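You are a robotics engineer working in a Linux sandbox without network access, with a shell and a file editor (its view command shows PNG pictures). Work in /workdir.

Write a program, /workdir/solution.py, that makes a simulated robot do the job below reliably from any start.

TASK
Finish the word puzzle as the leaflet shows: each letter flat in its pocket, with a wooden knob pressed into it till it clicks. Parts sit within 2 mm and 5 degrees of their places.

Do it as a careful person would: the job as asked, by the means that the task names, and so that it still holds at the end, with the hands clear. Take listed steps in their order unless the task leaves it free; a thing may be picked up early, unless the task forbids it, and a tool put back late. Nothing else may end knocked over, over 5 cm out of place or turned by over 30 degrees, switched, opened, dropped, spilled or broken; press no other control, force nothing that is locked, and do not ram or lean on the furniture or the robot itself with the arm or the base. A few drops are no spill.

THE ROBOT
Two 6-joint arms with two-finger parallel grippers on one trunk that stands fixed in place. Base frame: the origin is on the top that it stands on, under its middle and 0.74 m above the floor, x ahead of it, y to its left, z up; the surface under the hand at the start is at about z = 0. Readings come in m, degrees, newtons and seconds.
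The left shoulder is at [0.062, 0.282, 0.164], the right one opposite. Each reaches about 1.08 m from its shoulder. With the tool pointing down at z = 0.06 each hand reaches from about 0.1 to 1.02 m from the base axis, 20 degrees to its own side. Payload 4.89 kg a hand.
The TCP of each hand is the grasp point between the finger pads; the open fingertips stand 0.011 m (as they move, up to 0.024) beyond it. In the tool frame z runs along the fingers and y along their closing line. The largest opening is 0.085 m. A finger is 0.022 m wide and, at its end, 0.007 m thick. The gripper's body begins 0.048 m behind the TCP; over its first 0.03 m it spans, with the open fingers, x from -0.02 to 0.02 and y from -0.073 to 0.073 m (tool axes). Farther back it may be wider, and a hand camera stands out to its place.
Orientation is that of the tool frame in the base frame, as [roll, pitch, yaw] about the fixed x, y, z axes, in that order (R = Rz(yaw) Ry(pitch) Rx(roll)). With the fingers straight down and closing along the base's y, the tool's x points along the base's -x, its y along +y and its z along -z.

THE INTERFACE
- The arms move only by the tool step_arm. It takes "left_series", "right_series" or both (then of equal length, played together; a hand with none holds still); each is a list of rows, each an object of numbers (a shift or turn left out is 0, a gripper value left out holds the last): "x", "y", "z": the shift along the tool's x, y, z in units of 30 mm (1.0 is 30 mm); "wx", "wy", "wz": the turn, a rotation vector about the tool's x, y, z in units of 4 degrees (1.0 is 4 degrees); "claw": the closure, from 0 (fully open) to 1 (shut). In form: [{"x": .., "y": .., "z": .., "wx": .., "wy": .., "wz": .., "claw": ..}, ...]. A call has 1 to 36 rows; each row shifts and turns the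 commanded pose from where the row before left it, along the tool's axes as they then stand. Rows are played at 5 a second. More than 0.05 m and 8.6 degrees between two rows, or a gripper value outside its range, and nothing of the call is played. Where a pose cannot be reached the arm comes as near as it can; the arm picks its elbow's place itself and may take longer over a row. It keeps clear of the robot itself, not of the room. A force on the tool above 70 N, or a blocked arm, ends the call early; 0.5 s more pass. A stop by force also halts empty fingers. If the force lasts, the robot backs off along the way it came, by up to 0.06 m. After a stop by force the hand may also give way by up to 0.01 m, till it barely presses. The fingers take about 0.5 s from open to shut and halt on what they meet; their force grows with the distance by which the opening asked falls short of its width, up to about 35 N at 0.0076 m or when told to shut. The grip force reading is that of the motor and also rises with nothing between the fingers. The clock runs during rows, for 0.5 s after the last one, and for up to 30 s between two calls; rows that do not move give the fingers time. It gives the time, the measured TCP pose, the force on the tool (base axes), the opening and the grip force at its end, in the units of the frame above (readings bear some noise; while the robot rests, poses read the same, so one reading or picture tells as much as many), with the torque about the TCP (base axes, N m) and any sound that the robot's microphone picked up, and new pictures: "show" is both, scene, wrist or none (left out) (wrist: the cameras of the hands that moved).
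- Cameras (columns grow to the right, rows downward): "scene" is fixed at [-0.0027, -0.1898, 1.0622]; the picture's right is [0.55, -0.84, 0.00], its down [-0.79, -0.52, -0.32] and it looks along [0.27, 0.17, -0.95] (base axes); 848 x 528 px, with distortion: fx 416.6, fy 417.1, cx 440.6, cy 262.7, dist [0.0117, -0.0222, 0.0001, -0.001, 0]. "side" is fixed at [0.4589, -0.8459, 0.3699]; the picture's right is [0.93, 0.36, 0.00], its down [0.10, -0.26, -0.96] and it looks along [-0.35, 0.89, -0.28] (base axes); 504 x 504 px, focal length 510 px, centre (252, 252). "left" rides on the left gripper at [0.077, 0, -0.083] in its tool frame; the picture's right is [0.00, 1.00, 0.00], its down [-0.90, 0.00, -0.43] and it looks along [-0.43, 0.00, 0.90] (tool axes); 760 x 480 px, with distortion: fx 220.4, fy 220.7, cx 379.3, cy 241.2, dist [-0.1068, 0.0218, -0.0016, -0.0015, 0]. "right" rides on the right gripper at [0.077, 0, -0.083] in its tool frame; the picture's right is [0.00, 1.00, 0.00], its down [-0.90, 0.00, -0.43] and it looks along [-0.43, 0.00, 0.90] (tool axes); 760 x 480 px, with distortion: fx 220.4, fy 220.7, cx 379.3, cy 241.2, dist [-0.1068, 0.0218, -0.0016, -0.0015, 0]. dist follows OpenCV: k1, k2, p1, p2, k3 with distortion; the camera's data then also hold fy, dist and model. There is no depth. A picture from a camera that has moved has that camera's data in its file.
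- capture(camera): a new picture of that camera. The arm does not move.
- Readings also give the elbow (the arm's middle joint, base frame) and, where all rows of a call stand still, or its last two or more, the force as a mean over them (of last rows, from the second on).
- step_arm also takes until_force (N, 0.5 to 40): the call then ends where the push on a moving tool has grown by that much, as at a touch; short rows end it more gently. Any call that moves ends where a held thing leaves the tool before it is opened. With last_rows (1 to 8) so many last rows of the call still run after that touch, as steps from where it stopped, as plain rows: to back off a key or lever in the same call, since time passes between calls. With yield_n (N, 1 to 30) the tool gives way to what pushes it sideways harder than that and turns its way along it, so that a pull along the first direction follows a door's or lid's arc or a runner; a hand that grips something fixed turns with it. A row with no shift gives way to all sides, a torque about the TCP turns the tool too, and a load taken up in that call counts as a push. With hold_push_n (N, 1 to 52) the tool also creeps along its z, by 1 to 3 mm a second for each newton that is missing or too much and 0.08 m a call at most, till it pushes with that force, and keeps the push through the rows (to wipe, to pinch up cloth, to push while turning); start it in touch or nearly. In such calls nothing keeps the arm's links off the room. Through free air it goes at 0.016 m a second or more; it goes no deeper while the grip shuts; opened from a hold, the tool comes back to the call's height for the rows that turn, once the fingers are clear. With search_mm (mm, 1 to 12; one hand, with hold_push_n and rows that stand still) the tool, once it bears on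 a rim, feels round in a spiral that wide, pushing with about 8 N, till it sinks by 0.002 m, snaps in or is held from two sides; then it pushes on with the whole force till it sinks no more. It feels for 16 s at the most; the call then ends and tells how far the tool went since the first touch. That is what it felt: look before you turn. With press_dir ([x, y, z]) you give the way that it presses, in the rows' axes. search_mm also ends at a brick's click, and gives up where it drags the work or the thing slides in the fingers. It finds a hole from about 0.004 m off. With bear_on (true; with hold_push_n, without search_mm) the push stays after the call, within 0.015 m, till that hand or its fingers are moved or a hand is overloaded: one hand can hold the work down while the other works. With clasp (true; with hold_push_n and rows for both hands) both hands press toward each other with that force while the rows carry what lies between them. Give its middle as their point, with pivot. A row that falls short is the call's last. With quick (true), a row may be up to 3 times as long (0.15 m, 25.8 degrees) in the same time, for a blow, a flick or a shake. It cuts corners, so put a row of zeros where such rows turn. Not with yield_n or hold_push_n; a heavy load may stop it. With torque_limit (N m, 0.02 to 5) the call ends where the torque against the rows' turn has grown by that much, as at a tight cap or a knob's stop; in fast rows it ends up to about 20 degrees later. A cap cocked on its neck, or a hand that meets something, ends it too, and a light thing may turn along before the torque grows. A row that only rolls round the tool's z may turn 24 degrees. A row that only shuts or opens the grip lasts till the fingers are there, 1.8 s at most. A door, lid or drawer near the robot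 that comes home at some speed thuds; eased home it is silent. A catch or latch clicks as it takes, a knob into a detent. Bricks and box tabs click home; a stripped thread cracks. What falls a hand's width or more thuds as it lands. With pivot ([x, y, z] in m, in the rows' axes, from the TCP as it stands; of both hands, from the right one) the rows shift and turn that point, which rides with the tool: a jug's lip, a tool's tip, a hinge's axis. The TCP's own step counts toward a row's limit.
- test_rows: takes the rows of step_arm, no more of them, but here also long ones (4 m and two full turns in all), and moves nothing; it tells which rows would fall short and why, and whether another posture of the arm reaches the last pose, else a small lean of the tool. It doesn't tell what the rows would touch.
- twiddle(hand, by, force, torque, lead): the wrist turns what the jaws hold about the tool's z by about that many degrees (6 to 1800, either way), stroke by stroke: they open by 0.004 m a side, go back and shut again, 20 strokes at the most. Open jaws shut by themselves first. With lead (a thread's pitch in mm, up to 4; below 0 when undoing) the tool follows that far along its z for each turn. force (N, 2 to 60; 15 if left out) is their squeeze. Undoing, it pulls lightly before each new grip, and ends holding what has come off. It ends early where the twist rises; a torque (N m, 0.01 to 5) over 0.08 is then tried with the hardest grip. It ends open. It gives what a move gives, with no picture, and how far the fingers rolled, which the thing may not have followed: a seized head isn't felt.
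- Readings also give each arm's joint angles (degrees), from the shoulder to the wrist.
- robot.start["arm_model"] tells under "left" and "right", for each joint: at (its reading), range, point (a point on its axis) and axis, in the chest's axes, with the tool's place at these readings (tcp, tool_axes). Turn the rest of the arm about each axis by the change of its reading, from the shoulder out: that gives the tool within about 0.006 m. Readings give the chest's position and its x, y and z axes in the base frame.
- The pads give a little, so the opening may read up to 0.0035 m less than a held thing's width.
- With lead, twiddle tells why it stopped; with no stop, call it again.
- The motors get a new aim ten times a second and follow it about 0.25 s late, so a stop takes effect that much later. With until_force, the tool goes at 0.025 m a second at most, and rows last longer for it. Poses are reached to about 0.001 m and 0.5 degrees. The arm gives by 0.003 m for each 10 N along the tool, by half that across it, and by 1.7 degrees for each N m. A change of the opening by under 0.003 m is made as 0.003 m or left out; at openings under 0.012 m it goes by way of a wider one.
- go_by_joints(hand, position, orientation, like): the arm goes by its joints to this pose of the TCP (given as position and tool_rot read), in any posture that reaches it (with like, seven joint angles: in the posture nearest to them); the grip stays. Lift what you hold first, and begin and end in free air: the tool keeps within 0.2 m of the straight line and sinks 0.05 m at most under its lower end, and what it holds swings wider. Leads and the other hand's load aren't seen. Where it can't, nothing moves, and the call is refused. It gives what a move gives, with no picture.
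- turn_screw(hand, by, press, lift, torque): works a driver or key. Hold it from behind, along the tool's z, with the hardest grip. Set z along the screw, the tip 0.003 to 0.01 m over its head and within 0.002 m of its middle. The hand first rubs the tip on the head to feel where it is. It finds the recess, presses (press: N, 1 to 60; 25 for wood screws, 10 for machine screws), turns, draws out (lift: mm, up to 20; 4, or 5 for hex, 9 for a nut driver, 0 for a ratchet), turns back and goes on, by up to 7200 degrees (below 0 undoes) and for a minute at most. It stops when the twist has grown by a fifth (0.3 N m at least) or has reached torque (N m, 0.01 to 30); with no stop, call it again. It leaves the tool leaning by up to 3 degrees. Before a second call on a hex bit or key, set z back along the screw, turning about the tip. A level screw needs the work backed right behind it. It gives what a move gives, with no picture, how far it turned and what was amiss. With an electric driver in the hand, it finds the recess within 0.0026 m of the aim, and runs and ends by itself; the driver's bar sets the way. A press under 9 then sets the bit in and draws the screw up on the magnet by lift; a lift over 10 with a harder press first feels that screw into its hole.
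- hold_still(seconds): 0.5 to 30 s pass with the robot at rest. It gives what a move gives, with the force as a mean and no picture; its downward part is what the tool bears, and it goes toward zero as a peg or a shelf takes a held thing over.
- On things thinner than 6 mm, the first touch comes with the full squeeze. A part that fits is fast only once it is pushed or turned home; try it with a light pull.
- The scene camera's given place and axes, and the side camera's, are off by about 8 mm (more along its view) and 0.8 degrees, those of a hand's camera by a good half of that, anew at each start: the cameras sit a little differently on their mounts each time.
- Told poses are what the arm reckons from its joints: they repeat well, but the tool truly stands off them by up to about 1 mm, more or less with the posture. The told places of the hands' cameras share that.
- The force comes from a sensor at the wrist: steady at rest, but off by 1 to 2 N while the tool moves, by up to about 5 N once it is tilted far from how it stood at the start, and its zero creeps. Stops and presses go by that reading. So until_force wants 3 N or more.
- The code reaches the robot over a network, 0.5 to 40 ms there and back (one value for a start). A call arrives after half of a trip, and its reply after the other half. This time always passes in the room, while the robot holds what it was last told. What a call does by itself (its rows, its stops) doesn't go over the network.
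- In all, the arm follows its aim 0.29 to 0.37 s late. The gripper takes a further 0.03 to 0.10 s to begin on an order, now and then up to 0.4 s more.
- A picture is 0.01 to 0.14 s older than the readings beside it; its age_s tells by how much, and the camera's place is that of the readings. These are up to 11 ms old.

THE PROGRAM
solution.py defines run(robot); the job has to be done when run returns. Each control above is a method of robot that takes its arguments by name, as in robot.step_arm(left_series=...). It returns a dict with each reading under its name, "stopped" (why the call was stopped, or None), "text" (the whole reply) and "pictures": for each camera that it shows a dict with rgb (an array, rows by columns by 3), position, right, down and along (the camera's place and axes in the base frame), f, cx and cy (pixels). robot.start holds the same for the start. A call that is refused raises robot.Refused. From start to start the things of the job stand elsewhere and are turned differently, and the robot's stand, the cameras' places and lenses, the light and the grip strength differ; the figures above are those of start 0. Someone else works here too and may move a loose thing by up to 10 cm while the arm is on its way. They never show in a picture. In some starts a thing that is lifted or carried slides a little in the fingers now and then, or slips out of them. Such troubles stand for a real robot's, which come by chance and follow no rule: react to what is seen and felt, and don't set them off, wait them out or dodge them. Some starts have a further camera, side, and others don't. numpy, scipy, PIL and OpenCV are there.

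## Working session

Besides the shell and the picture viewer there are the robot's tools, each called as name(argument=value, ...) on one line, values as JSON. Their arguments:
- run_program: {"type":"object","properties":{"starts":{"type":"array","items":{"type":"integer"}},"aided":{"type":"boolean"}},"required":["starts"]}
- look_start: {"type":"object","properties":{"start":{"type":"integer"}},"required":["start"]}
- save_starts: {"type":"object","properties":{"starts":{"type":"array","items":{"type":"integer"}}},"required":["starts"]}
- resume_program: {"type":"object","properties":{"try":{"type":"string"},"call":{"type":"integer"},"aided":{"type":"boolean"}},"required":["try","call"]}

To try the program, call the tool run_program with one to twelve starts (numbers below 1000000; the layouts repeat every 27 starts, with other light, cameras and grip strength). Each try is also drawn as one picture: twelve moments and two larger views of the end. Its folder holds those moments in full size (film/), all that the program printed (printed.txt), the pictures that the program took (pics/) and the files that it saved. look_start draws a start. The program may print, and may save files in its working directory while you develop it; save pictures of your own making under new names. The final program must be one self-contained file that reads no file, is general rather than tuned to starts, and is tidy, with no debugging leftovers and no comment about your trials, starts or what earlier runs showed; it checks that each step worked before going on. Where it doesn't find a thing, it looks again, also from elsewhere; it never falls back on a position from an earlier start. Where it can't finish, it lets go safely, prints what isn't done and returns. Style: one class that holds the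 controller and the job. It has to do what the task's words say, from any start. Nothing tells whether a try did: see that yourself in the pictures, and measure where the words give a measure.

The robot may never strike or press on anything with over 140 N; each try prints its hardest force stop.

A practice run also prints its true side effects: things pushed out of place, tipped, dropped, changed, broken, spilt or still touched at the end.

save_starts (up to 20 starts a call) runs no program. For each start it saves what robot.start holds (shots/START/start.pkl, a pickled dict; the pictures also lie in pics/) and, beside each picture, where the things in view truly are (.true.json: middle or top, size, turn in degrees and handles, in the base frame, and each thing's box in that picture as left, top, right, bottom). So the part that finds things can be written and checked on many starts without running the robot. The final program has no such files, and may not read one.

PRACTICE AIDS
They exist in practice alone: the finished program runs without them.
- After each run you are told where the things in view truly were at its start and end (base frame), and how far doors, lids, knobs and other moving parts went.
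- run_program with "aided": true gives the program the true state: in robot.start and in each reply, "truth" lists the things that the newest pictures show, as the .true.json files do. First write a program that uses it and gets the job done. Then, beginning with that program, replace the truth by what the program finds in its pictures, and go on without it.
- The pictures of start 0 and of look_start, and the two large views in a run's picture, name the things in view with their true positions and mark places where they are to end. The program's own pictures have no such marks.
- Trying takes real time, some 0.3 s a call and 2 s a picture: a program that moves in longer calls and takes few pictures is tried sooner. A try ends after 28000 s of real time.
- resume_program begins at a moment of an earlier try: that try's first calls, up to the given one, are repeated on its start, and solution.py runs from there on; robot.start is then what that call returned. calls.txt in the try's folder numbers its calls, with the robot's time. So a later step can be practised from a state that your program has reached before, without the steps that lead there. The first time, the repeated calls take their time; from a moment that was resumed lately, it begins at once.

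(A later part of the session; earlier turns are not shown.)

View /workdir/v/a.png

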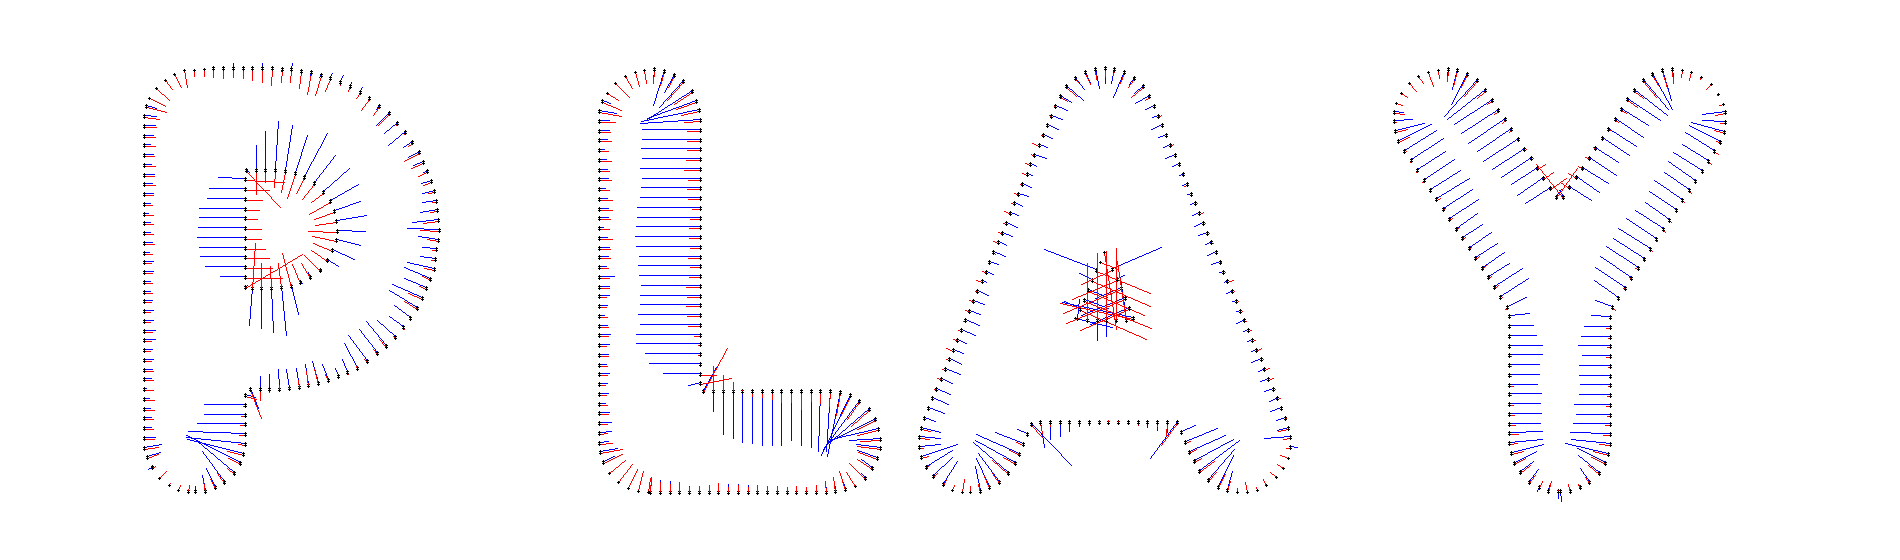

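```bash
cd /workdir && ls -la . src && cat src/a_geom.py
```

```text
.:
total 13408
drwxr-xr-x  8 agent agent     4096 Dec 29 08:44 .
drwxr-xr-x 22 root  root      4096 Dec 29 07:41 ..
-rw-r--r--  1 agent agent     1227 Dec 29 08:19 an1.py
-rw-r--r--  1 agent agent 13440128 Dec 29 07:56 boardavg.npy
-rw-r--r--  1 agent agent     2186 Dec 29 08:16 body.py
-rw-r--r--  1 agent agent      112 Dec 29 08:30 build.py
-rw-r--r--  1 agent agent      176 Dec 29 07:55 c005.npy
-rw-r--r--  1 agent agent     5493 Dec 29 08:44 cal.pkl
-rw-r--r--  1 agent agent     1416 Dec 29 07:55 cal1.py
-rw-r--r--  1 agent agent     2195 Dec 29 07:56 cal2.py
-rw-r--r--  1 agent agent     2724 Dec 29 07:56 cal3.py
-rw-r--r--  1 agent agent      497 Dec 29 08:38 ds.py
-rw-r--r--  1 agent agent     1128 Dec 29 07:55 dv.py
-rw-r--r--  1 agent agent     1997 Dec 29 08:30 fake.py
-rw-r--r--  1 agent agent      441 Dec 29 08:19 g1.py
-rw-r--r--  1 agent agent     1001 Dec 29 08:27 gaps.py
-rw-r--r--  1 agent agent     2014 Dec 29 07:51 kin.py
-rw-r--r--  1 agent agent        0 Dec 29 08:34 log.txt
-rw-r--r--  1 agent agent      809 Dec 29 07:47 mont.py
drwxr-xr-x  2 agent agent     4096 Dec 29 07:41 pics
-rw-r--r--  1 agent agent   129923 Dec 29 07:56 pk.pkl
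-rw-r--r--  1 agent agent     1689 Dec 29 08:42 pv.py
drwxr-xr-x 26 agent agent     4096 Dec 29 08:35 runs
drwxr-xr-x 42 agent agent     4096 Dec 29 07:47 shots
-rw-r--r--  1 agent agent    21718 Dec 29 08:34 solution.py
drwxr-xr-x  2 agent agent     4096 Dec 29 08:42 src
drwxr-xr-x  3 agent agent     4096 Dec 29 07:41 start0
-rw-r--r--  1 agent agent      765 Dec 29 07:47 summ.py
-rw-r--r--  1 agent agent      843 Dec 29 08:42 t1.py
-rw-r--r--  1 agent agent     1395 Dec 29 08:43 t2.py
-rw-r--r--  1 agent agent     1705 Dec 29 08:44 t3.py
drwxr-xr-x  2 agent agent     4096 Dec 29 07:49 v
-rw-r--r--  1 agent agent      298 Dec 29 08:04 vc.py
-rw-r--r--  1 agent agent     3503 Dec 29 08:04 xlib.py

src:
total 60
drwxr-xr-x 2 agent agent  4096 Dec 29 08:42 .
drwxr-xr-x 8 agent agent  4096 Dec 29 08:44 ..
-rw-r--r-- 1 agent agent  9102 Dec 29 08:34 a_geom.py
-rw-r--r-- 1 agent agent  5083 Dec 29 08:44 b_shapes.py
-rw-r--r-- 1 agent agent 10938 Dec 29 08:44 c_camera.py
-rw-r--r-- 1 agent agent  2513 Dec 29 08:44 d_find.py
-rw-r--r-- 1 agent agent  2604 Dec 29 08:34 dev_collect.py
-rw-r--r-- 1 agent agent  9134 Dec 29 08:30 e_motion.py
"""Finishes the PLAY word puzzle: each letter into its pocket, then a knob into it, as the leaflet orders."""
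import itertools
from types import SimpleNamespace as Record

import cv2
import numpy as np
from scipy.spatial.transform import Rotation

MM = 1e-3
UP = np.array([0.0, 0.0, 1.0])


# ---------------------------------------------------------------- geometry (m, degrees; poses are 4 x 4)

def length(v):
    return np.linalg.norm(v, axis=-1)


def unit(v):
    return v / (length(v)[..., None] + 1e-12)


def dot(a, b):
    return np.sum(a * b, axis=-1)


def vec(*parts):
    return np.stack(np.broadcast_arrays(*parts), axis=-1).astype(float)


def grid(*axes):
    return vec(*np.meshgrid(*axes, indexing="ij")).reshape(-1, len(axes))


def wrap(angle):
    return (angle + 180.0) % 360.0 - 180.0


def heading(azimuth, dip=0.0):
    """Unit vector of an azimuth and a dip below the horizontal."""
    a, d = np.radians(azimuth), np.radians(dip)
    return vec(np.cos(a) * np.cos(d), np.sin(a) * np.cos(d), -np.sin(d))


def azimuth_of(v):
    return np.degrees(np.arctan2(v[..., 1], v[..., 0]))


def frame(origin, azimuth=0.0, dip=0.0):
    """Pose whose x has that azimuth and dip, and whose y is level."""
    return from_axes(origin, heading(azimuth, dip), heading(azimuth, dip - 90.0))


def tool_frame(origin, azimuth, lean=0.0):
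    """Tool pose with the camera toward an azimuth; a positive lean points the fingers that way too."""
    return from_axes(origin, heading(azimuth, -lean), heading(azimuth, 90.0 - lean))


def from_axes(origin, x, z):
    origin, x, z = np.broadcast_arrays(origin, x, z)
    pose = np.zeros(x.shape[:-1] + (4, 4))
    pose[..., :3, :] = np.stack([x, np.cross(z, x), z, origin], -1)
    pose[..., 3, 3] = 1.0
    return pose


def from_twist(twist):
    """Pose of a shift and a rotation vector."""
    turn = Rotation.from_rotvec(twist[3:], degrees=True).as_matrix()
    return from_axes(twist[:3], turn[:, 0], turn[:, 2])


def to_twist(pose):
    return np.r_[place(pose), Rotation.from_matrix(pose[:3, :3]).as_rotvec(degrees=True)]


def place(pose):
    return pose[..., :3, 3]


def yaw(pose):
    return azimuth_of(pose[..., :3, 0])


def shifted(pose, shift):
    return frame(shift) @ pose


def carried(pose, points):
    """Points (n, 3) given in a pose's own axes, in the axes that the pose is given in."""
    return points @ np.swapaxes(pose[..., :3, :3], -1, -2) + place(pose)[..., None, :]


inverse = np.linalg.inv


def segment_gap(a0, a1, b0, b1):
    """Least distance between the segments a0-a1 and b0-b1."""
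    u, v, w = a1 - a0, b1 - b0, a0 - b0
    uu, vv, uv, uw, vw = dot(u, u) + 1e-12, dot(v, v) + 1e-12, dot(u, v), dot(u, w), dot(v, w)
    s = np.clip((uv * vw - vv * uw) / (uu * vv - uv * uv + 1e-14), 0, 1)
    t = np.clip((uv * s + vw) / vv, 0, 1)
    s = np.clip((uv * t - uw) / uu, 0, 1)
    return length(w + s[..., None] * u - t[..., None] * v)


def solid(pose, half, rounding=0.0):
    """A box of those half sizes, grown by a rounding."""
    return Record(pose=pose, half=np.array(half, float), rounding=rounding)


def solid_gap(points, solids, reach=0.1):
    """Distance of points (..., 3) from the nearest solid, negative inside; exact up to the reach."""
    flat = points.reshape(-1, 3)
    gap = np.full(len(flat), reach)
    for body in solids:
        near = np.flatnonzero(length(flat - place(body.pose)) < length(body.half) + body.rounding + reach)
        out = np.abs((flat[near] - place(body.pose)) @ body.pose[:3, :3]) - body.half
        gap[near] = np.minimum(gap[near], length(np.maximum(out, 0)) + np.minimum(out.max(-1), 0) - body.rounding)
    return gap.reshape(points.shape[:-1])


# ---------------------------------------------------------------- the robot

MIRROR = {"right": np.array([1.0, 1.0, 1.0]), "left": np.array([1.0, -1.0, 1.0])}
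OTHER = {"right": "left", "left": "right"}
SHOULDER = np.array([0.06, -0.42, 0.164])
JOINT_LOW = np.array([-167.0, -92.0, 10.0, -62.0, 14.0, -171.0])
JOINT_HIGH = np.array([167.0, 109.0, 161.0, 269.0, 166.0, 171.0])
DRAWN_IN = np.array([0.0, -35.0, 100.0, 65.0, 90.0, 0.0])
PARKED = np.array([-165.0, -10.0, 90.0, 80.0, 90.0, 0.0])
FULL_OPENING = 0.0852
PAD_HALF_WIDTH = 0.011
CAMERA = np.array([0.077, 0.0, -0.083])
MAST = Record(a=np.array([[-0.015, 0, 0.0], [-0.11, 0.014, 0.11], [-0.11, -0.014, 0.11], [-0.02, 0, 0.11]]),
              b=np.array([[-0.015, 0, 0.05], [0.054, 0.014, 0.11], [0.054, -0.014, 0.11], [-0.2, 0, 1.05]]),
              radius=np.array([0.05, 0.014, 0.014, 0.03]))


def fingertip(opening):
    """How far the fingertips stand beyond the TCP."""
    return np.sqrt(0.0575 ** 2 - (opening / 2 - 0.0055) ** 2) - 0.033


def arm_chain(hand, q):
    """Points and directions along an arm for joint angles q (..., 6), in the base frame."""
    _, q2, q3, q4, q5, q6 = np.moveaxis(np.radians(q), -1, 0)[..., None]
    out, side = heading(q[..., 0]), heading(q[..., 0] + 90.0)
    upper = np.sin(q2) * out + np.cos(q2) * UP
    fore = np.sin(q2 + q3) * out + np.cos(q2 + q3) * UP
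    link = np.cos(q2 + q3 - q4) * out - np.sin(q2 + q3 - q4) * UP
    z = np.cross(side, link) * np.sin(q5) + side * np.cos(q5)
    x = -link * np.cos(q6) - np.cross(z, link) * np.sin(q6)
    elbow = SHOULDER + 0.425 * upper
    wrist = elbow + 0.392 * fore
    tcp = wrist + 0.134 * side + 0.1 * link + 0.242 * z
    m = MIRROR[hand]
    return Record(shoulder=SHOULDER * m + 0 * out, elbow=elbow * m, wrist=wrist * m, side=side * m, upper=upper * m,
                  link=link * m, tool=from_axes(tcp * m, x * m, z * m))


def joints_for(hand, tool):
    """Joint angles (..., 6) for tool poses, with the elbow up; NaN where out of reach or range."""
    m = MIRROR[hand]
    x, z = tool[..., :3, 0] * m, tool[..., :3, 2] * m
    w = place(tool) * m - 0.242 * z - SHOULDER
    with np.errstate(invalid="ignore", divide="ignore"):
        q1 = azimuth_of(w) - np.degrees(np.arcsin(0.134 / np.hypot(w[..., 0], w[..., 1])))
        out, side = heading(q1), heading(q1 + 90.0)
        link = unit(np.cross(z, side))
        w = w - 0.1 * link
        reach, rise = dot(w, out), w[..., 2]
        q3 = np.arccos((reach ** 2 + rise ** 2 - 0.425 ** 2 - 0.392 ** 2) / (2 * 0.425 * 0.392))
        q2 = np.arctan2(reach, rise) - np.arctan2(0.392 * np.sin(q3), 0.425 + 0.392 * np.cos(q3))
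        q4 = q2 + q3 - np.arctan2(-link[..., 2], dot(link, out))
        q6 = np.arctan2(-dot(x, np.cross(z, link)), -dot(x, link))
        q = np.degrees(vec(np.radians(q1), q2, q3, q4, np.arccos(dot(z, side)), q6))
        q[..., 3] = wrap(q[..., 3] - 104.0) + 104.0
        return np.where(np.all((q >= JOINT_LOW) & (q <= JOINT_HIGH), -1, keepdims=True), q, np.nan)


def arm_capsules(hand, q, opening):
    """An arm as capsules: foot, shoulder, upper arm, elbow, forearm, two wrist links, then the hand's parts."""
    c = arm_chain(hand, q)
    bend = c.wrist + 0.134 * c.side
    half = opening / 2

    def tool(*point):
        return carried(c.tool, np.array([point]))[..., 0, :]

    parts = [(c.shoulder - 0.12 * UP, c.shoulder + 0.019 * UP, 0.062),
             (c.shoulder + 0.038 * c.side, c.shoulder + 0.158 * c.side, 0.06),
             (c.shoulder + 0.138 * c.side, c.shoulder + 0.138 * c.side + 0.4 * c.upper, 0.05),
             (c.elbow + 0.027 * c.side, c.elbow + 0.147 * c.side, 0.055),
             (c.elbow + 0.007 * c.side, c.wrist + 0.007 * c.side, 0.038),
             (c.wrist - 0.013 * c.side, c.wrist + 0.127 * c.side, 0.04),
             (bend - 0.01 * c.link, bend + 0.11 * c.link, 0.04),
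             (tool(0, 0, -0.262), tool(0, 0, -0.1), 0.04),
             (tool(0.082, -0.006, -0.094), tool(0.082, 0.006, -0.094), 0.024),
             (tool(-0.04, 0, -0.11), tool(-0.04, 0, -0.083), 0.016),
             (tool(0, -0.036 - 0.4 * half, -0.062), tool(0, 0.036 + 0.4 * half, -0.062), 0.021),
             (tool(0, -0.02 - 0.7 * half, -0.045), tool(0, -0.004 - half, -0.015), 0.016),
             (tool(0, 0.02 + 0.7 * half, -0.045), tool(0, 0.004 + half, -0.015), 0.016)]
    return Record(a=np.stack([a for a, _, _ in parts], -2), b=np.stack([b for _, b, _ in parts], -2),
                  radius=np.array([radius for _, _, radius in parts]), tool=c.tool)


def capsule_gap(one, some, other, others):
    """Least gap between some capsules of one body and some of another."""
    gaps = segment_gap(one.a[..., some, None, :], one.b[..., some, None, :],
                       other.a[..., None, others, :], other.b[..., None, others, :])
    return (gaps - one.radius[some, None] - other.radius[others]).min((-1, -2))


def finger_points(opening):
    """Points over the inner and outer faces of both fingers, in the tool's axes."""
    x, back, outer, side = grid(np.linspace(-1, 1, 5) * PAD_HALF_WIDTH, np.array([0, 5, 11, 19, 30]) * MM,
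                                [0, 1], [-1, 1]).T
    return vec(x, side * (opening / 2 + outer * (0.0072 + 0.15 * back)), fingertip(opening) - back)


JOINT_COST = np.array([0.02, 0.02, 0.02, 0.01, 0.01, 0.01])
TRAVEL_HEIGHT = 0.048
TRAVEL_FLOOR = solid(frame(-UP), [2.0, 2.0, 1.042])
```

```bash
cd /workdir && cat src/b_shapes.py src/c_camera.py src/d_find.py
```

```text
# ---------------------------------------------------------------- the puzzle's parts

WORD = "PLAY"
LETTER_THICKNESS = 11 * MM
STROKE_RADIUS = 7.75 * MM
POCKET_RADIUS = 8.75 * MM
POCKET_FLOOR = 5 * MM
BOARD_TOP = 11.2 * MM
BOARD_HALF = np.array([0.145, 0.055])
BLOCK_HALF = np.array([0.095, 0.022, 0.0086])
BOWL = np.radians(np.linspace(90, -90, 13))
STROKES = {"P": [[(0, -24.75), (0, 24.75), *vec(12.7 + 17.1 * np.cos(BOWL), 7.9 + 16.85 * np.sin(BOWL)), (0, -9)]],
           "L": [[(0, 24.75), (0, -24.75), (27.7, -24.75)]],
           "A": [[(-20.85, -24.75), (0, 24.75), (20.85, -24.75)], [(-16.3, -14), (16.3, -14)]],
           "Y": [[(-17.85, 24.75), (0, -2.2), (17.85, 24.75)], [(0, -2.2), (0, -24.75)]]}
STROKES = {name: [np.array(line) * MM for line in lines] for name, lines in STROKES.items()}
POCKET = {name: frame(vec(x * MM, 0, POCKET_FLOOR)) for name, x in zip(WORD, (-112.9, -48.85, 32.15, 96.1))}
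HOLE = {name: vec(0, y * MM, LETTER_THICKNESS) for name, y in zip(WORD, (-5.9, -8.0, 14.1, -0.15))}

# A knob's origin is the middle of its head and its x points to the peg: (x, radius) of head, neck and peg.
KNOB_PROFILE = [np.array(rings) * MM for rings in ([(-5, 4.5), (-3.3, 6.8), (-1.2, 7.5), (1.2, 7.5), (5, 5.75)],
                                                   [(5, 5.75), (17, 5.75)], [(17, 2.7), (21.8, 2.7), (23, 1.6)])]
HEAD_RADIUS = 7.5 * MM
PEG_TIP = 23 * MM
KNOB_RINGS = [np.concatenate([vec(x, *(r * heading(np.arange(0, 360, 15))[:, :2].T)) for x, r in rings])
              for rings in KNOB_PROFILE]
RESTING_DIP = 7.0


def stroke_outline(lines, radius, filled=False):
    """Closed outlines (n, 3) round strokes: anticlockwise outside, clockwise in holes."""
    pixel, middle = 0.1 * MM, np.array([1600, 700])
    canvas = np.zeros(2 * middle[::-1], np.uint8)
    cv2.polylines(canvas, [np.round(line / pixel + middle).astype(np.int32) for line in lines], False, 1)
    body = cv2.distanceTransform(1 - canvas, cv2.DIST_L2, cv2.DIST_MASK_PRECISE) <= radius / pixel + 0.5
    loops = cv2.findContours(body.astype(np.uint8), cv2.RETR_EXTERNAL if filled else cv2.RETR_LIST,
                             cv2.CHAIN_APPROX_NONE)[0]
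    return [vec(*((loop[::-15, 0] - middle) * pixel).T, 0) for loop in loops]


def slab_outline(half, corner):
    return stroke_outline([np.array([[1, 1], [-1, 1], [-1, -1], [1, -1], [1, 1]]) * (half - corner)], corner, True)


def flat_shape(colour, loops, top, wall=0.0):
    """A flat thing: the outlines of its top face, its height, and how far its colour goes down its walls."""
    return Record(colour=colour, loops=loops, top=top, wall=wall, points=np.concatenate(loops),
                  along=np.concatenate([unit(np.roll(loop, -1, 0) - np.roll(loop, 1, 0)) for loop in loops]))


def board_shape(empty_pockets):
    pockets = [stroke_outline(STROKES[name], POCKET_RADIUS, True)[0][::-1] + place(POCKET[name]) * [1, 1, 0]
               for name in empty_pockets]
    return flat_shape("wood", slab_outline(BOARD_HALF, 12.5 * MM) + pockets, BOARD_TOP)


SHAPES = {name: flat_shape(name, stroke_outline(STROKES[name], STROKE_RADIUS), LETTER_THICKNESS, LETTER_THICKNESS)
          for name in WORD}
SHAPES["block"] = flat_shape("brown", slab_outline(BLOCK_HALF[:2], 4 * MM), 2 * BLOCK_HALF[2], 2 * BLOCK_HALF[2])
SHAPES["knob"] = Record(colour="wood")


def contour(shape, pose, eye):
    """Points on a thing's contour as seen from an eye, and the outward normals square to the lines of sight."""
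    eye = carried(inverse(pose), eye[None])[0]
    if shape is SHAPES["knob"]:
        points, along = knob_contour(eye)
    else:
        facing = dot(np.cross(shape.along, UP), eye - shape.points) > 0
        points, along = shape.points + (shape.top - shape.wall * facing)[:, None] * UP, shape.along
    return carried(pose, points), unit(np.cross(along, eye - points)) @ pose[:3, :3].T


def knob_contour(eye):
    """Points and tangents round the hulls of head, neck and peg, without those that another of them covers."""
    sight = frame(eye, azimuth_of(eye), -np.degrees(np.arcsin(unit(eye)[2])))

    def flattened(points):
        local = (points - eye) @ sight[:3, :3]
        return (local[:, 1:] * length(eye) / MM / -local[:, :1]).astype(np.float32)

    corners = [rings[cv2.convexHull(flattened(rings), returnPoints=False)[:, 0]] for rings in KNOB_RINGS]
    points, along = [], []
    for hull in corners:
        loop = np.r_[hull, hull[:1]]
        run = np.r_[0, np.cumsum(length(np.diff(flattened(loop), axis=0)))]
        marks = vec(*(np.interp(np.arange(0, run[-1], 1.2), run, column) for column in loop.T))
        free = np.ones(len(marks), bool)
        for other in (flattened(other) for other in corners if other is not hull):
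            edges, offsets = np.roll(other, -1, 0) - other, flattened(marks)[:, None] - other
            free &= (dot(offsets[..., ::-1] * [1, -1], unit(edges)) < -0.3).any(1)
        points.append(marks[free])
        along.append(unit(np.roll(marks, -1, 0) - np.roll(marks, 1, 0))[free])
    return np.concatenate(points), np.concatenate(along)


# ---------------------------------------------------------------- pictures

# Log ratios red/green and green/blue against the table top; then where the likeness ramps up and down, as shares
# of that colour: from grey toward it, beyond it, and aside from it.
COLOURS = {"P": ((1.05, -0.08), (0.3, 0.65), (2.0, 3.0), (0.25, 0.45)),
           "L": ((0.17, 1.1), (0.4, 0.7), (2.0, 3.0), (0.15, 0.3)),
           "A": ((-0.58, 0.63), (0.25, 0.65), (2.0, 3.0), (0.3, 0.55)),
           "Y": ((-0.37, -0.65), (0.25, 0.65), (2.0, 3.0), (0.3, 0.55)),
           "wood": ((0.14, 0.21), (0.25, 0.62), (1.7, 2.2), (0.28, 0.52)),
           "brown": ((0.28, 0.2), (0.3, 0.7), (1.6, 2.0), (0.25, 0.45))}
BALL = unit(np.delete(grid([-1, 0, 1], [-1, 0, 1], [-1, 0, 1]), 13, 0))


def ramp(value, start, end):
    return np.clip((value - start) / (end - start), 0, 1)


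def make_view(picture, camera, covers):
    """A picture with its camera's data and the mask of what the robot's own convex pieces leave open."""
    red, green, blue = cv2.split(cv2.GaussianBlur(np.log(picture["rgb"].astype(np.float32) + 4), (0, 0), 0.7))
    view = Record(told=from_axes(np.array(picture["position"]), unit(picture["right"]), unit(picture["along"])),
                  focal=np.array([picture["f"], picture.get("fy", picture["f"])]), camera=camera, layers={},
                  centre=np.array([picture["cx"], picture["cy"]]), distortion=picture.get("dist", np.zeros(5)),
                  tint=np.dstack([red - green, green - blue]), light=(red + green + blue) / 3, open=np.ones_like(red))
    for piece in covers:
        ahead = piece[unit(piece - place(view.told)) @ view.told[:3, 2] > 0.3]
        if len(ahead) > 2:
            cv2.fillConvexPoly(view.open, cv2.convexHull(project(view, ahead).astype(np.int32)), 0)
    view.open = cv2.erode(view.open, np.ones((5, 5)), borderValue=0)
    return view


def eye_pose(view):
    """Where the camera of a view stood: its told pose, corrected by its calibration."""
    return view.told @ view.camera.correction


def project(view, points):
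    """Pixel (column, row) of base-frame points; far outside the picture for those behind the camera."""
    pose = eye_pose(view)
    local = (points - place(pose)) @ pose[:3, :3]
    x, y = np.moveaxis(local[..., :2] / np.maximum(local[..., 2:], 1e-4), -1, 0)
    k1, k2, p1, p2, k3 = view.distortion
    rr = np.minimum(x * x + y * y, 100.0)
    gain = 1 + rr * (k1 + rr * (k2 + rr * k3))
    bent = vec(x * gain + 2 * p1 * x * y + p2 * (rr + 2 * x * x), y * gain + p1 * (rr + 2 * y * y) + 2 * p2 * x * y)
    return np.clip(bent * view.focal + view.centre, -1e4, 1e4).astype(np.float32)


def sample(image, pixels, method=cv2.INTER_LINEAR):
    return cv2.remap(image, pixels, None, method, borderMode=cv2.BORDER_REPLICATE)


def plane(centre, half, step):
    """A level grid (nx, ny, 3) about a point."""
    x, y = (np.arange(-round(size / step), round(size / step) + 1) * step for size in np.broadcast_to(half, 2))
    return centre + vec(x[:, None], y, 0)


def table_tint(views, points):
    """The commonest tint over points of the table: the white balance of a camera."""
    seen = [(view, project(view, points)) for view in views]
    tints = np.concatenate([sample(view.tint, pixels)[sample(view.open, pixels) > 0.9] for view, pixels in seen])
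    tint = np.median(tints, 0)
    for radius in (0.15, 0.1, 0.06):
        tint = np.median(tints[length(tints - tint) < radius], 0)
    return tint


def layers(view, colour):
    """How like a colour each pixel is, and an image that is higher on things of that colour than round them."""
    if colour not in view.layers:
        (a, b), toward, beyond, aside = COLOURS[colour]
        share, off = cv2.split(cv2.transform(view.tint - view.camera.white.astype(np.float32),
                                             np.array([[a, b], [b, -a]]) / (a * a + b * b)))
        off = np.abs(cv2.GaussianBlur(off, (0, 0), 1.2))
        like = ramp(share, *toward) * (1 - ramp(share, *beyond)) * (1 - ramp(off, *aside))
        view.layers[colour] = like, like + view.light * {"wood": 1, "brown": -1}.get(colour, 0)
    return view.layers[colour]


# ---------------------------------------------------------------- finding and fitting things

SOFT_SLOPE = {"wood": 30.0}


def evidence(views, colour, points):
    """Over a level grid: the outflow of the views' saturated edge directions, and the likeness to a colour."""
    step = points[1, 0, 0] - points[0, 0, 0]
    total, weights = np.zeros(points.shape, np.float32), np.full(points.shape[:2], 1e-6, np.float32)
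    for view in views:
        pixels, sight = project(view, points), place(eye_pose(view)) - points
        like, field = (sample(layer, pixels) for layer in layers(view, colour))
        slope = np.dstack(np.gradient(cv2.GaussianBlur(field, (0, 0), 0.6), step))
        weight = sample(view.open, pixels) * (sight[..., 2] / dot(sight, sight)) ** 3
        total += weight[..., None] * np.dstack([slope / (length(slope)[..., None] + SOFT_SLOPE.get(colour, 60.0)), like])
        weights += weight
    total /= weights[..., None]
    return -np.gradient(total[..., 0], step, axis=0) - np.gradient(total[..., 1], step, axis=1), total[..., 2]


def stencil(loops, angle, step):
    """Outlines, turned by an angle and filled, as a grid of that step."""
    size = 2 * int(max(length(loop).max() for loop in loops) / step) + 5
    canvas = np.zeros((4 * size, 4 * size), np.float32)
    cv2.fillPoly(canvas, [np.round(carried(frame(0.0 * UP, angle), loop)[:, 1::-1] * 4 / step + 2 * size - 0.5)
                          .astype(np.int32) for loop in loops], 1)
    return cv2.resize(canvas, (size, size), interpolation=cv2.INTER_AREA)


def matches(outflow, like, points, loops, angles, least, count):
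    """The best separate (score, point, angle) at which outlines fit the evidence over a grid."""
    step = points[1, 0, 0] - points[0, 0, 0]
    rim = sum(length(loop - np.roll(loop, 1, 0)).sum() for loop in loops)
    image = (outflow * step ** 2 / rim + (like - 1) / stencil(loops, 0, step).sum()).astype(np.float32)
    scores = np.array([cv2.filter2D(image, -1, stencil(loops, angle, step), borderType=cv2.BORDER_REPLICATE)
                       for angle in angles])
    best = scores.max(0)
    window = 2 * int(6 * MM / step) + 1
    peaks = np.argwhere((best >= cv2.dilate(best, np.ones((window, window)))) & (best > least))
    found = [(best[i, j], points[i, j], angles[scores[:, i, j].argmax()]) for i, j in peaks]
    return sorted(found, key=lambda match: -match[0])[:count]


def edges(view, shape, pose, reach):
    """For the contour points that a view shows: how far out the nearest edge lies, and how clear it is."""
    eye = place(eye_pose(view))
    points, normals = contour(shape, pose, eye)
    pixel = length(points - eye) / view.focal[0]
    spacing = np.maximum(reach, 1.5 * pixel) / 8
    steps = np.arange(-10, 11)
    pixels = project(view, points[:, None] + (spacing[:, None] * steps)[..., None] * normals[:, None])
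    profile = sample(layers(view, shape.colour)[1], pixels, cv2.INTER_CUBIC)
    slope = np.maximum(profile[:, :-4] + profile[:, 1:-3] - profile[:, 3:-1] - profile[:, 4:], 0) / (6 * spacing[:, None])
    steps = steps[2:-2]
    clear = slope / (slope + SOFT_SLOPE.get(shape.colour, 60.0))
    peak = (clear * (1 - 0.3 * (steps / 8) ** 2)).argmax(1)
    near = slope ** 3 * (np.abs(steps - steps[peak, None]) * spacing[:, None] <= np.maximum(1.3 * pixel, spacing)[:, None] * 1.01)
    offset = dot(near, steps) / (near.sum(1) + 1e-9) * spacing
    shown = sample(view.open, pixels[:, 7:14]).min(1) > 0.9
    return Record(points=points[shown], normals=normals[shown], pixel=pixel[shown], offset=offset[shown],
                  clear=clear[np.arange(len(peak)), peak][shown], share=shown.mean(),
                  support=clear[:, 6:11].max(1)[shown])


def lever(pose, points, normals):
    """How a twist in a pose's axes moves points along their normals."""
    return np.c_[normals @ pose[:3, :3], np.cross(points - place(pose), normals) @ pose[:3, :3] * np.radians(1)]


FLAT = np.array([0.03, 0.03, 1e-6, 1e-3, 1e-3, 20.0])
LOOSE = np.array([0.01, 0.01, 0.01, 1e-3, 20.0, 30.0])
MOUNTING = np.array([0.005, 0.005, 0.005, 0.6, 0.6, 0.6])


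def fit(views, shape, pose, freedom, reaches=(4, 3, 2, 1.5, 1.5), calibrate=False):
    """A pose moved onto the edges in the views, each of its six ways about as far as its freedom allows.

    With calibrate, the correction of the views' camera is fitted along with it.
    """
    camera, start = views[0].camera, pose
    spread = np.r_[freedom, MOUNTING if calibrate else np.full(6, 1e-9)]
    for reach in reaches:
        moved = np.r_[to_twist(inverse(start) @ pose), to_twist(camera.correction) * calibrate] / spread
        rows, offsets, weights, scales = [], [], [], []
        for view in views:
            seen = edges(view, shape, pose, reach * MM)
            rows.append(np.c_[lever(pose, seen.points, seen.normals), -lever(eye_pose(view), seen.points, seen.normals)])
            offsets.append(seen.offset)
            weights.append(seen.clear ** 2 / seen.pixel ** 2 * 2)
            scales.append(np.maximum(seen.pixel * 0.7, reach * MM / 4))
        rows, offsets, weights, scales = (np.concatenate(a) for a in (rows, offsets, weights, scales))
        rows, change = rows * spread, np.zeros(12)
        for _ in range(4):
            trust = weights / (1 + ((offsets - rows @ change) / (scales * 2)) ** 2) ** 2
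            change = np.linalg.solve((rows.T * trust) @ rows + np.eye(12), (rows.T * trust) @ offsets - moved)
        pose = pose @ from_twist(change[:6] * spread[:6])
        if calibrate:
            camera.correction = camera.correction @ from_twist(change[6:] * spread[6:])
    return pose


def agreement(views, shape, pose):
    """From 0 to 1, how well the views bear a pose out, the nearer ones counting more."""
    score, total = 0.0, 1e-9
    for view in views:
        seen = edges(view, shape, pose, 1.5 * MM)
        if seen.share > 0.3:
            inside = project(view, (seen.points - seen.normals * 2.2 * MM)[None])
            weight = seen.share / seen.pixel.mean() ** 3
            score += weight * (seen.support * sample(layers(view, shape.colour)[0], inside)[0]).mean()
            total += weight
    return score / total


def find_flat(views, shape, centre, half, step, turn_step=10):
    """The likeliest (agreement, pose) of a flat thing that lies within a half size of a point."""
    points = plane(centre + shape.top * UP, half, step)
    found = matches(*evidence(views, shape.colour, points), points, shape.loops, np.arange(0, 360, turn_step), -0.4, 3)
    poses = [fit(views, shape, frame(point - shape.top * UP, angle), FLAT) for _, point, angle in found]
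    return max(((agreement(views, shape, pose), pose) for pose in poses), key=lambda pair: pair[0], default=(0.0, None))


def hand_pieces(opening):
    """Convex pieces, in the tool's axes, that cover what a hand's camera sees of that hand."""
    half, tip, across = opening / 2, fingertip(opening), [-0.0125, 0.0125]
    pad = grid([-PAD_HALF_WIDTH, PAD_HALF_WIDTH], [half, half + 0.008], [tip, tip - 0.038])
    link = np.r_[grid(across, [half, half + 0.032], [tip - 0.04]), grid([-0.02, 0.02], [0.004, 0.06 + 0.8 * half], [-0.085])]
    body = np.r_[grid([-0.02, 0.02], [-0.025, 0.025], [-0.052]), grid([-0.038, 0.038], [-0.04, 0.04], [-0.08])]
    return [body] + [piece * [1, side, 1] for piece in (pad, link) for side in (-1, 1)]


def knob_loop():
    """A lying knob's outline from above, about the middle of its head."""
    x, radius = np.concatenate(KNOB_PROFILE).T
    return np.r_[vec(x, radius, 0), vec(x, -radius, 0)[::-1]]


def knob_middle(pose):
    return place(pose) + 9 * MM * pose[..., :3, 0]


def find_knobs(views, centre, half, step, count):
    """(agreement, pose) of what looks like knobs within a half size of a point, lying or standing, best first."""
    guesses = []
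    for level in np.array([7, 12.5, 18.5, 24]) * MM:
        points = plane(centre * [1, 1, 0] + level * UP, half, step)
        outflow, like = evidence(views, "wood", points)
        for score, point, angle in matches(outflow, like, points, [knob_loop()], np.arange(0, 360, 15), 0.05, count):
            guesses.append((score, frame(point, angle, RESTING_DIP)))
        for score, point, _ in matches(outflow, like, points, [HEAD_RADIUS * heading(np.arange(0, 360, 15))], [0], 0.3, count):
            guesses += [(score - 0.1, frame(point - 2 * MM * UP, 0, -90)), (score - 0.1, frame(point + 10 * MM * UP, 0, 90))]
    guesses.sort(key=lambda guess: -guess[0])
    tried, found = [], []
    for _, pose in guesses:
        if sum(length(knob_middle(pose) - middle) < 0.012 for middle in tried) < 4 and len(tried) < 4 * count:
            tried.append(knob_middle(pose))
            flipped = frame(place(pose) + 0.016 * heading(yaw(pose)), yaw(pose) + 180, RESTING_DIP)
            for start in [pose] + [flipped] * bool(abs(pose[2, 0]) < 0.5):
                fitted = fit(views, SHAPES["knob"], start, LOOSE)
                found.append((agreement(views, SHAPES["knob"], fitted), fitted))
    knobs = []
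    for score, pose in sorted(found, key=lambda pair: -pair[0]):
        if all(length((knob_middle(pose) - knob_middle(other))[:2]) > 0.011 for _, other in knobs):
            knobs.append((score, pose))
    return knobs
```

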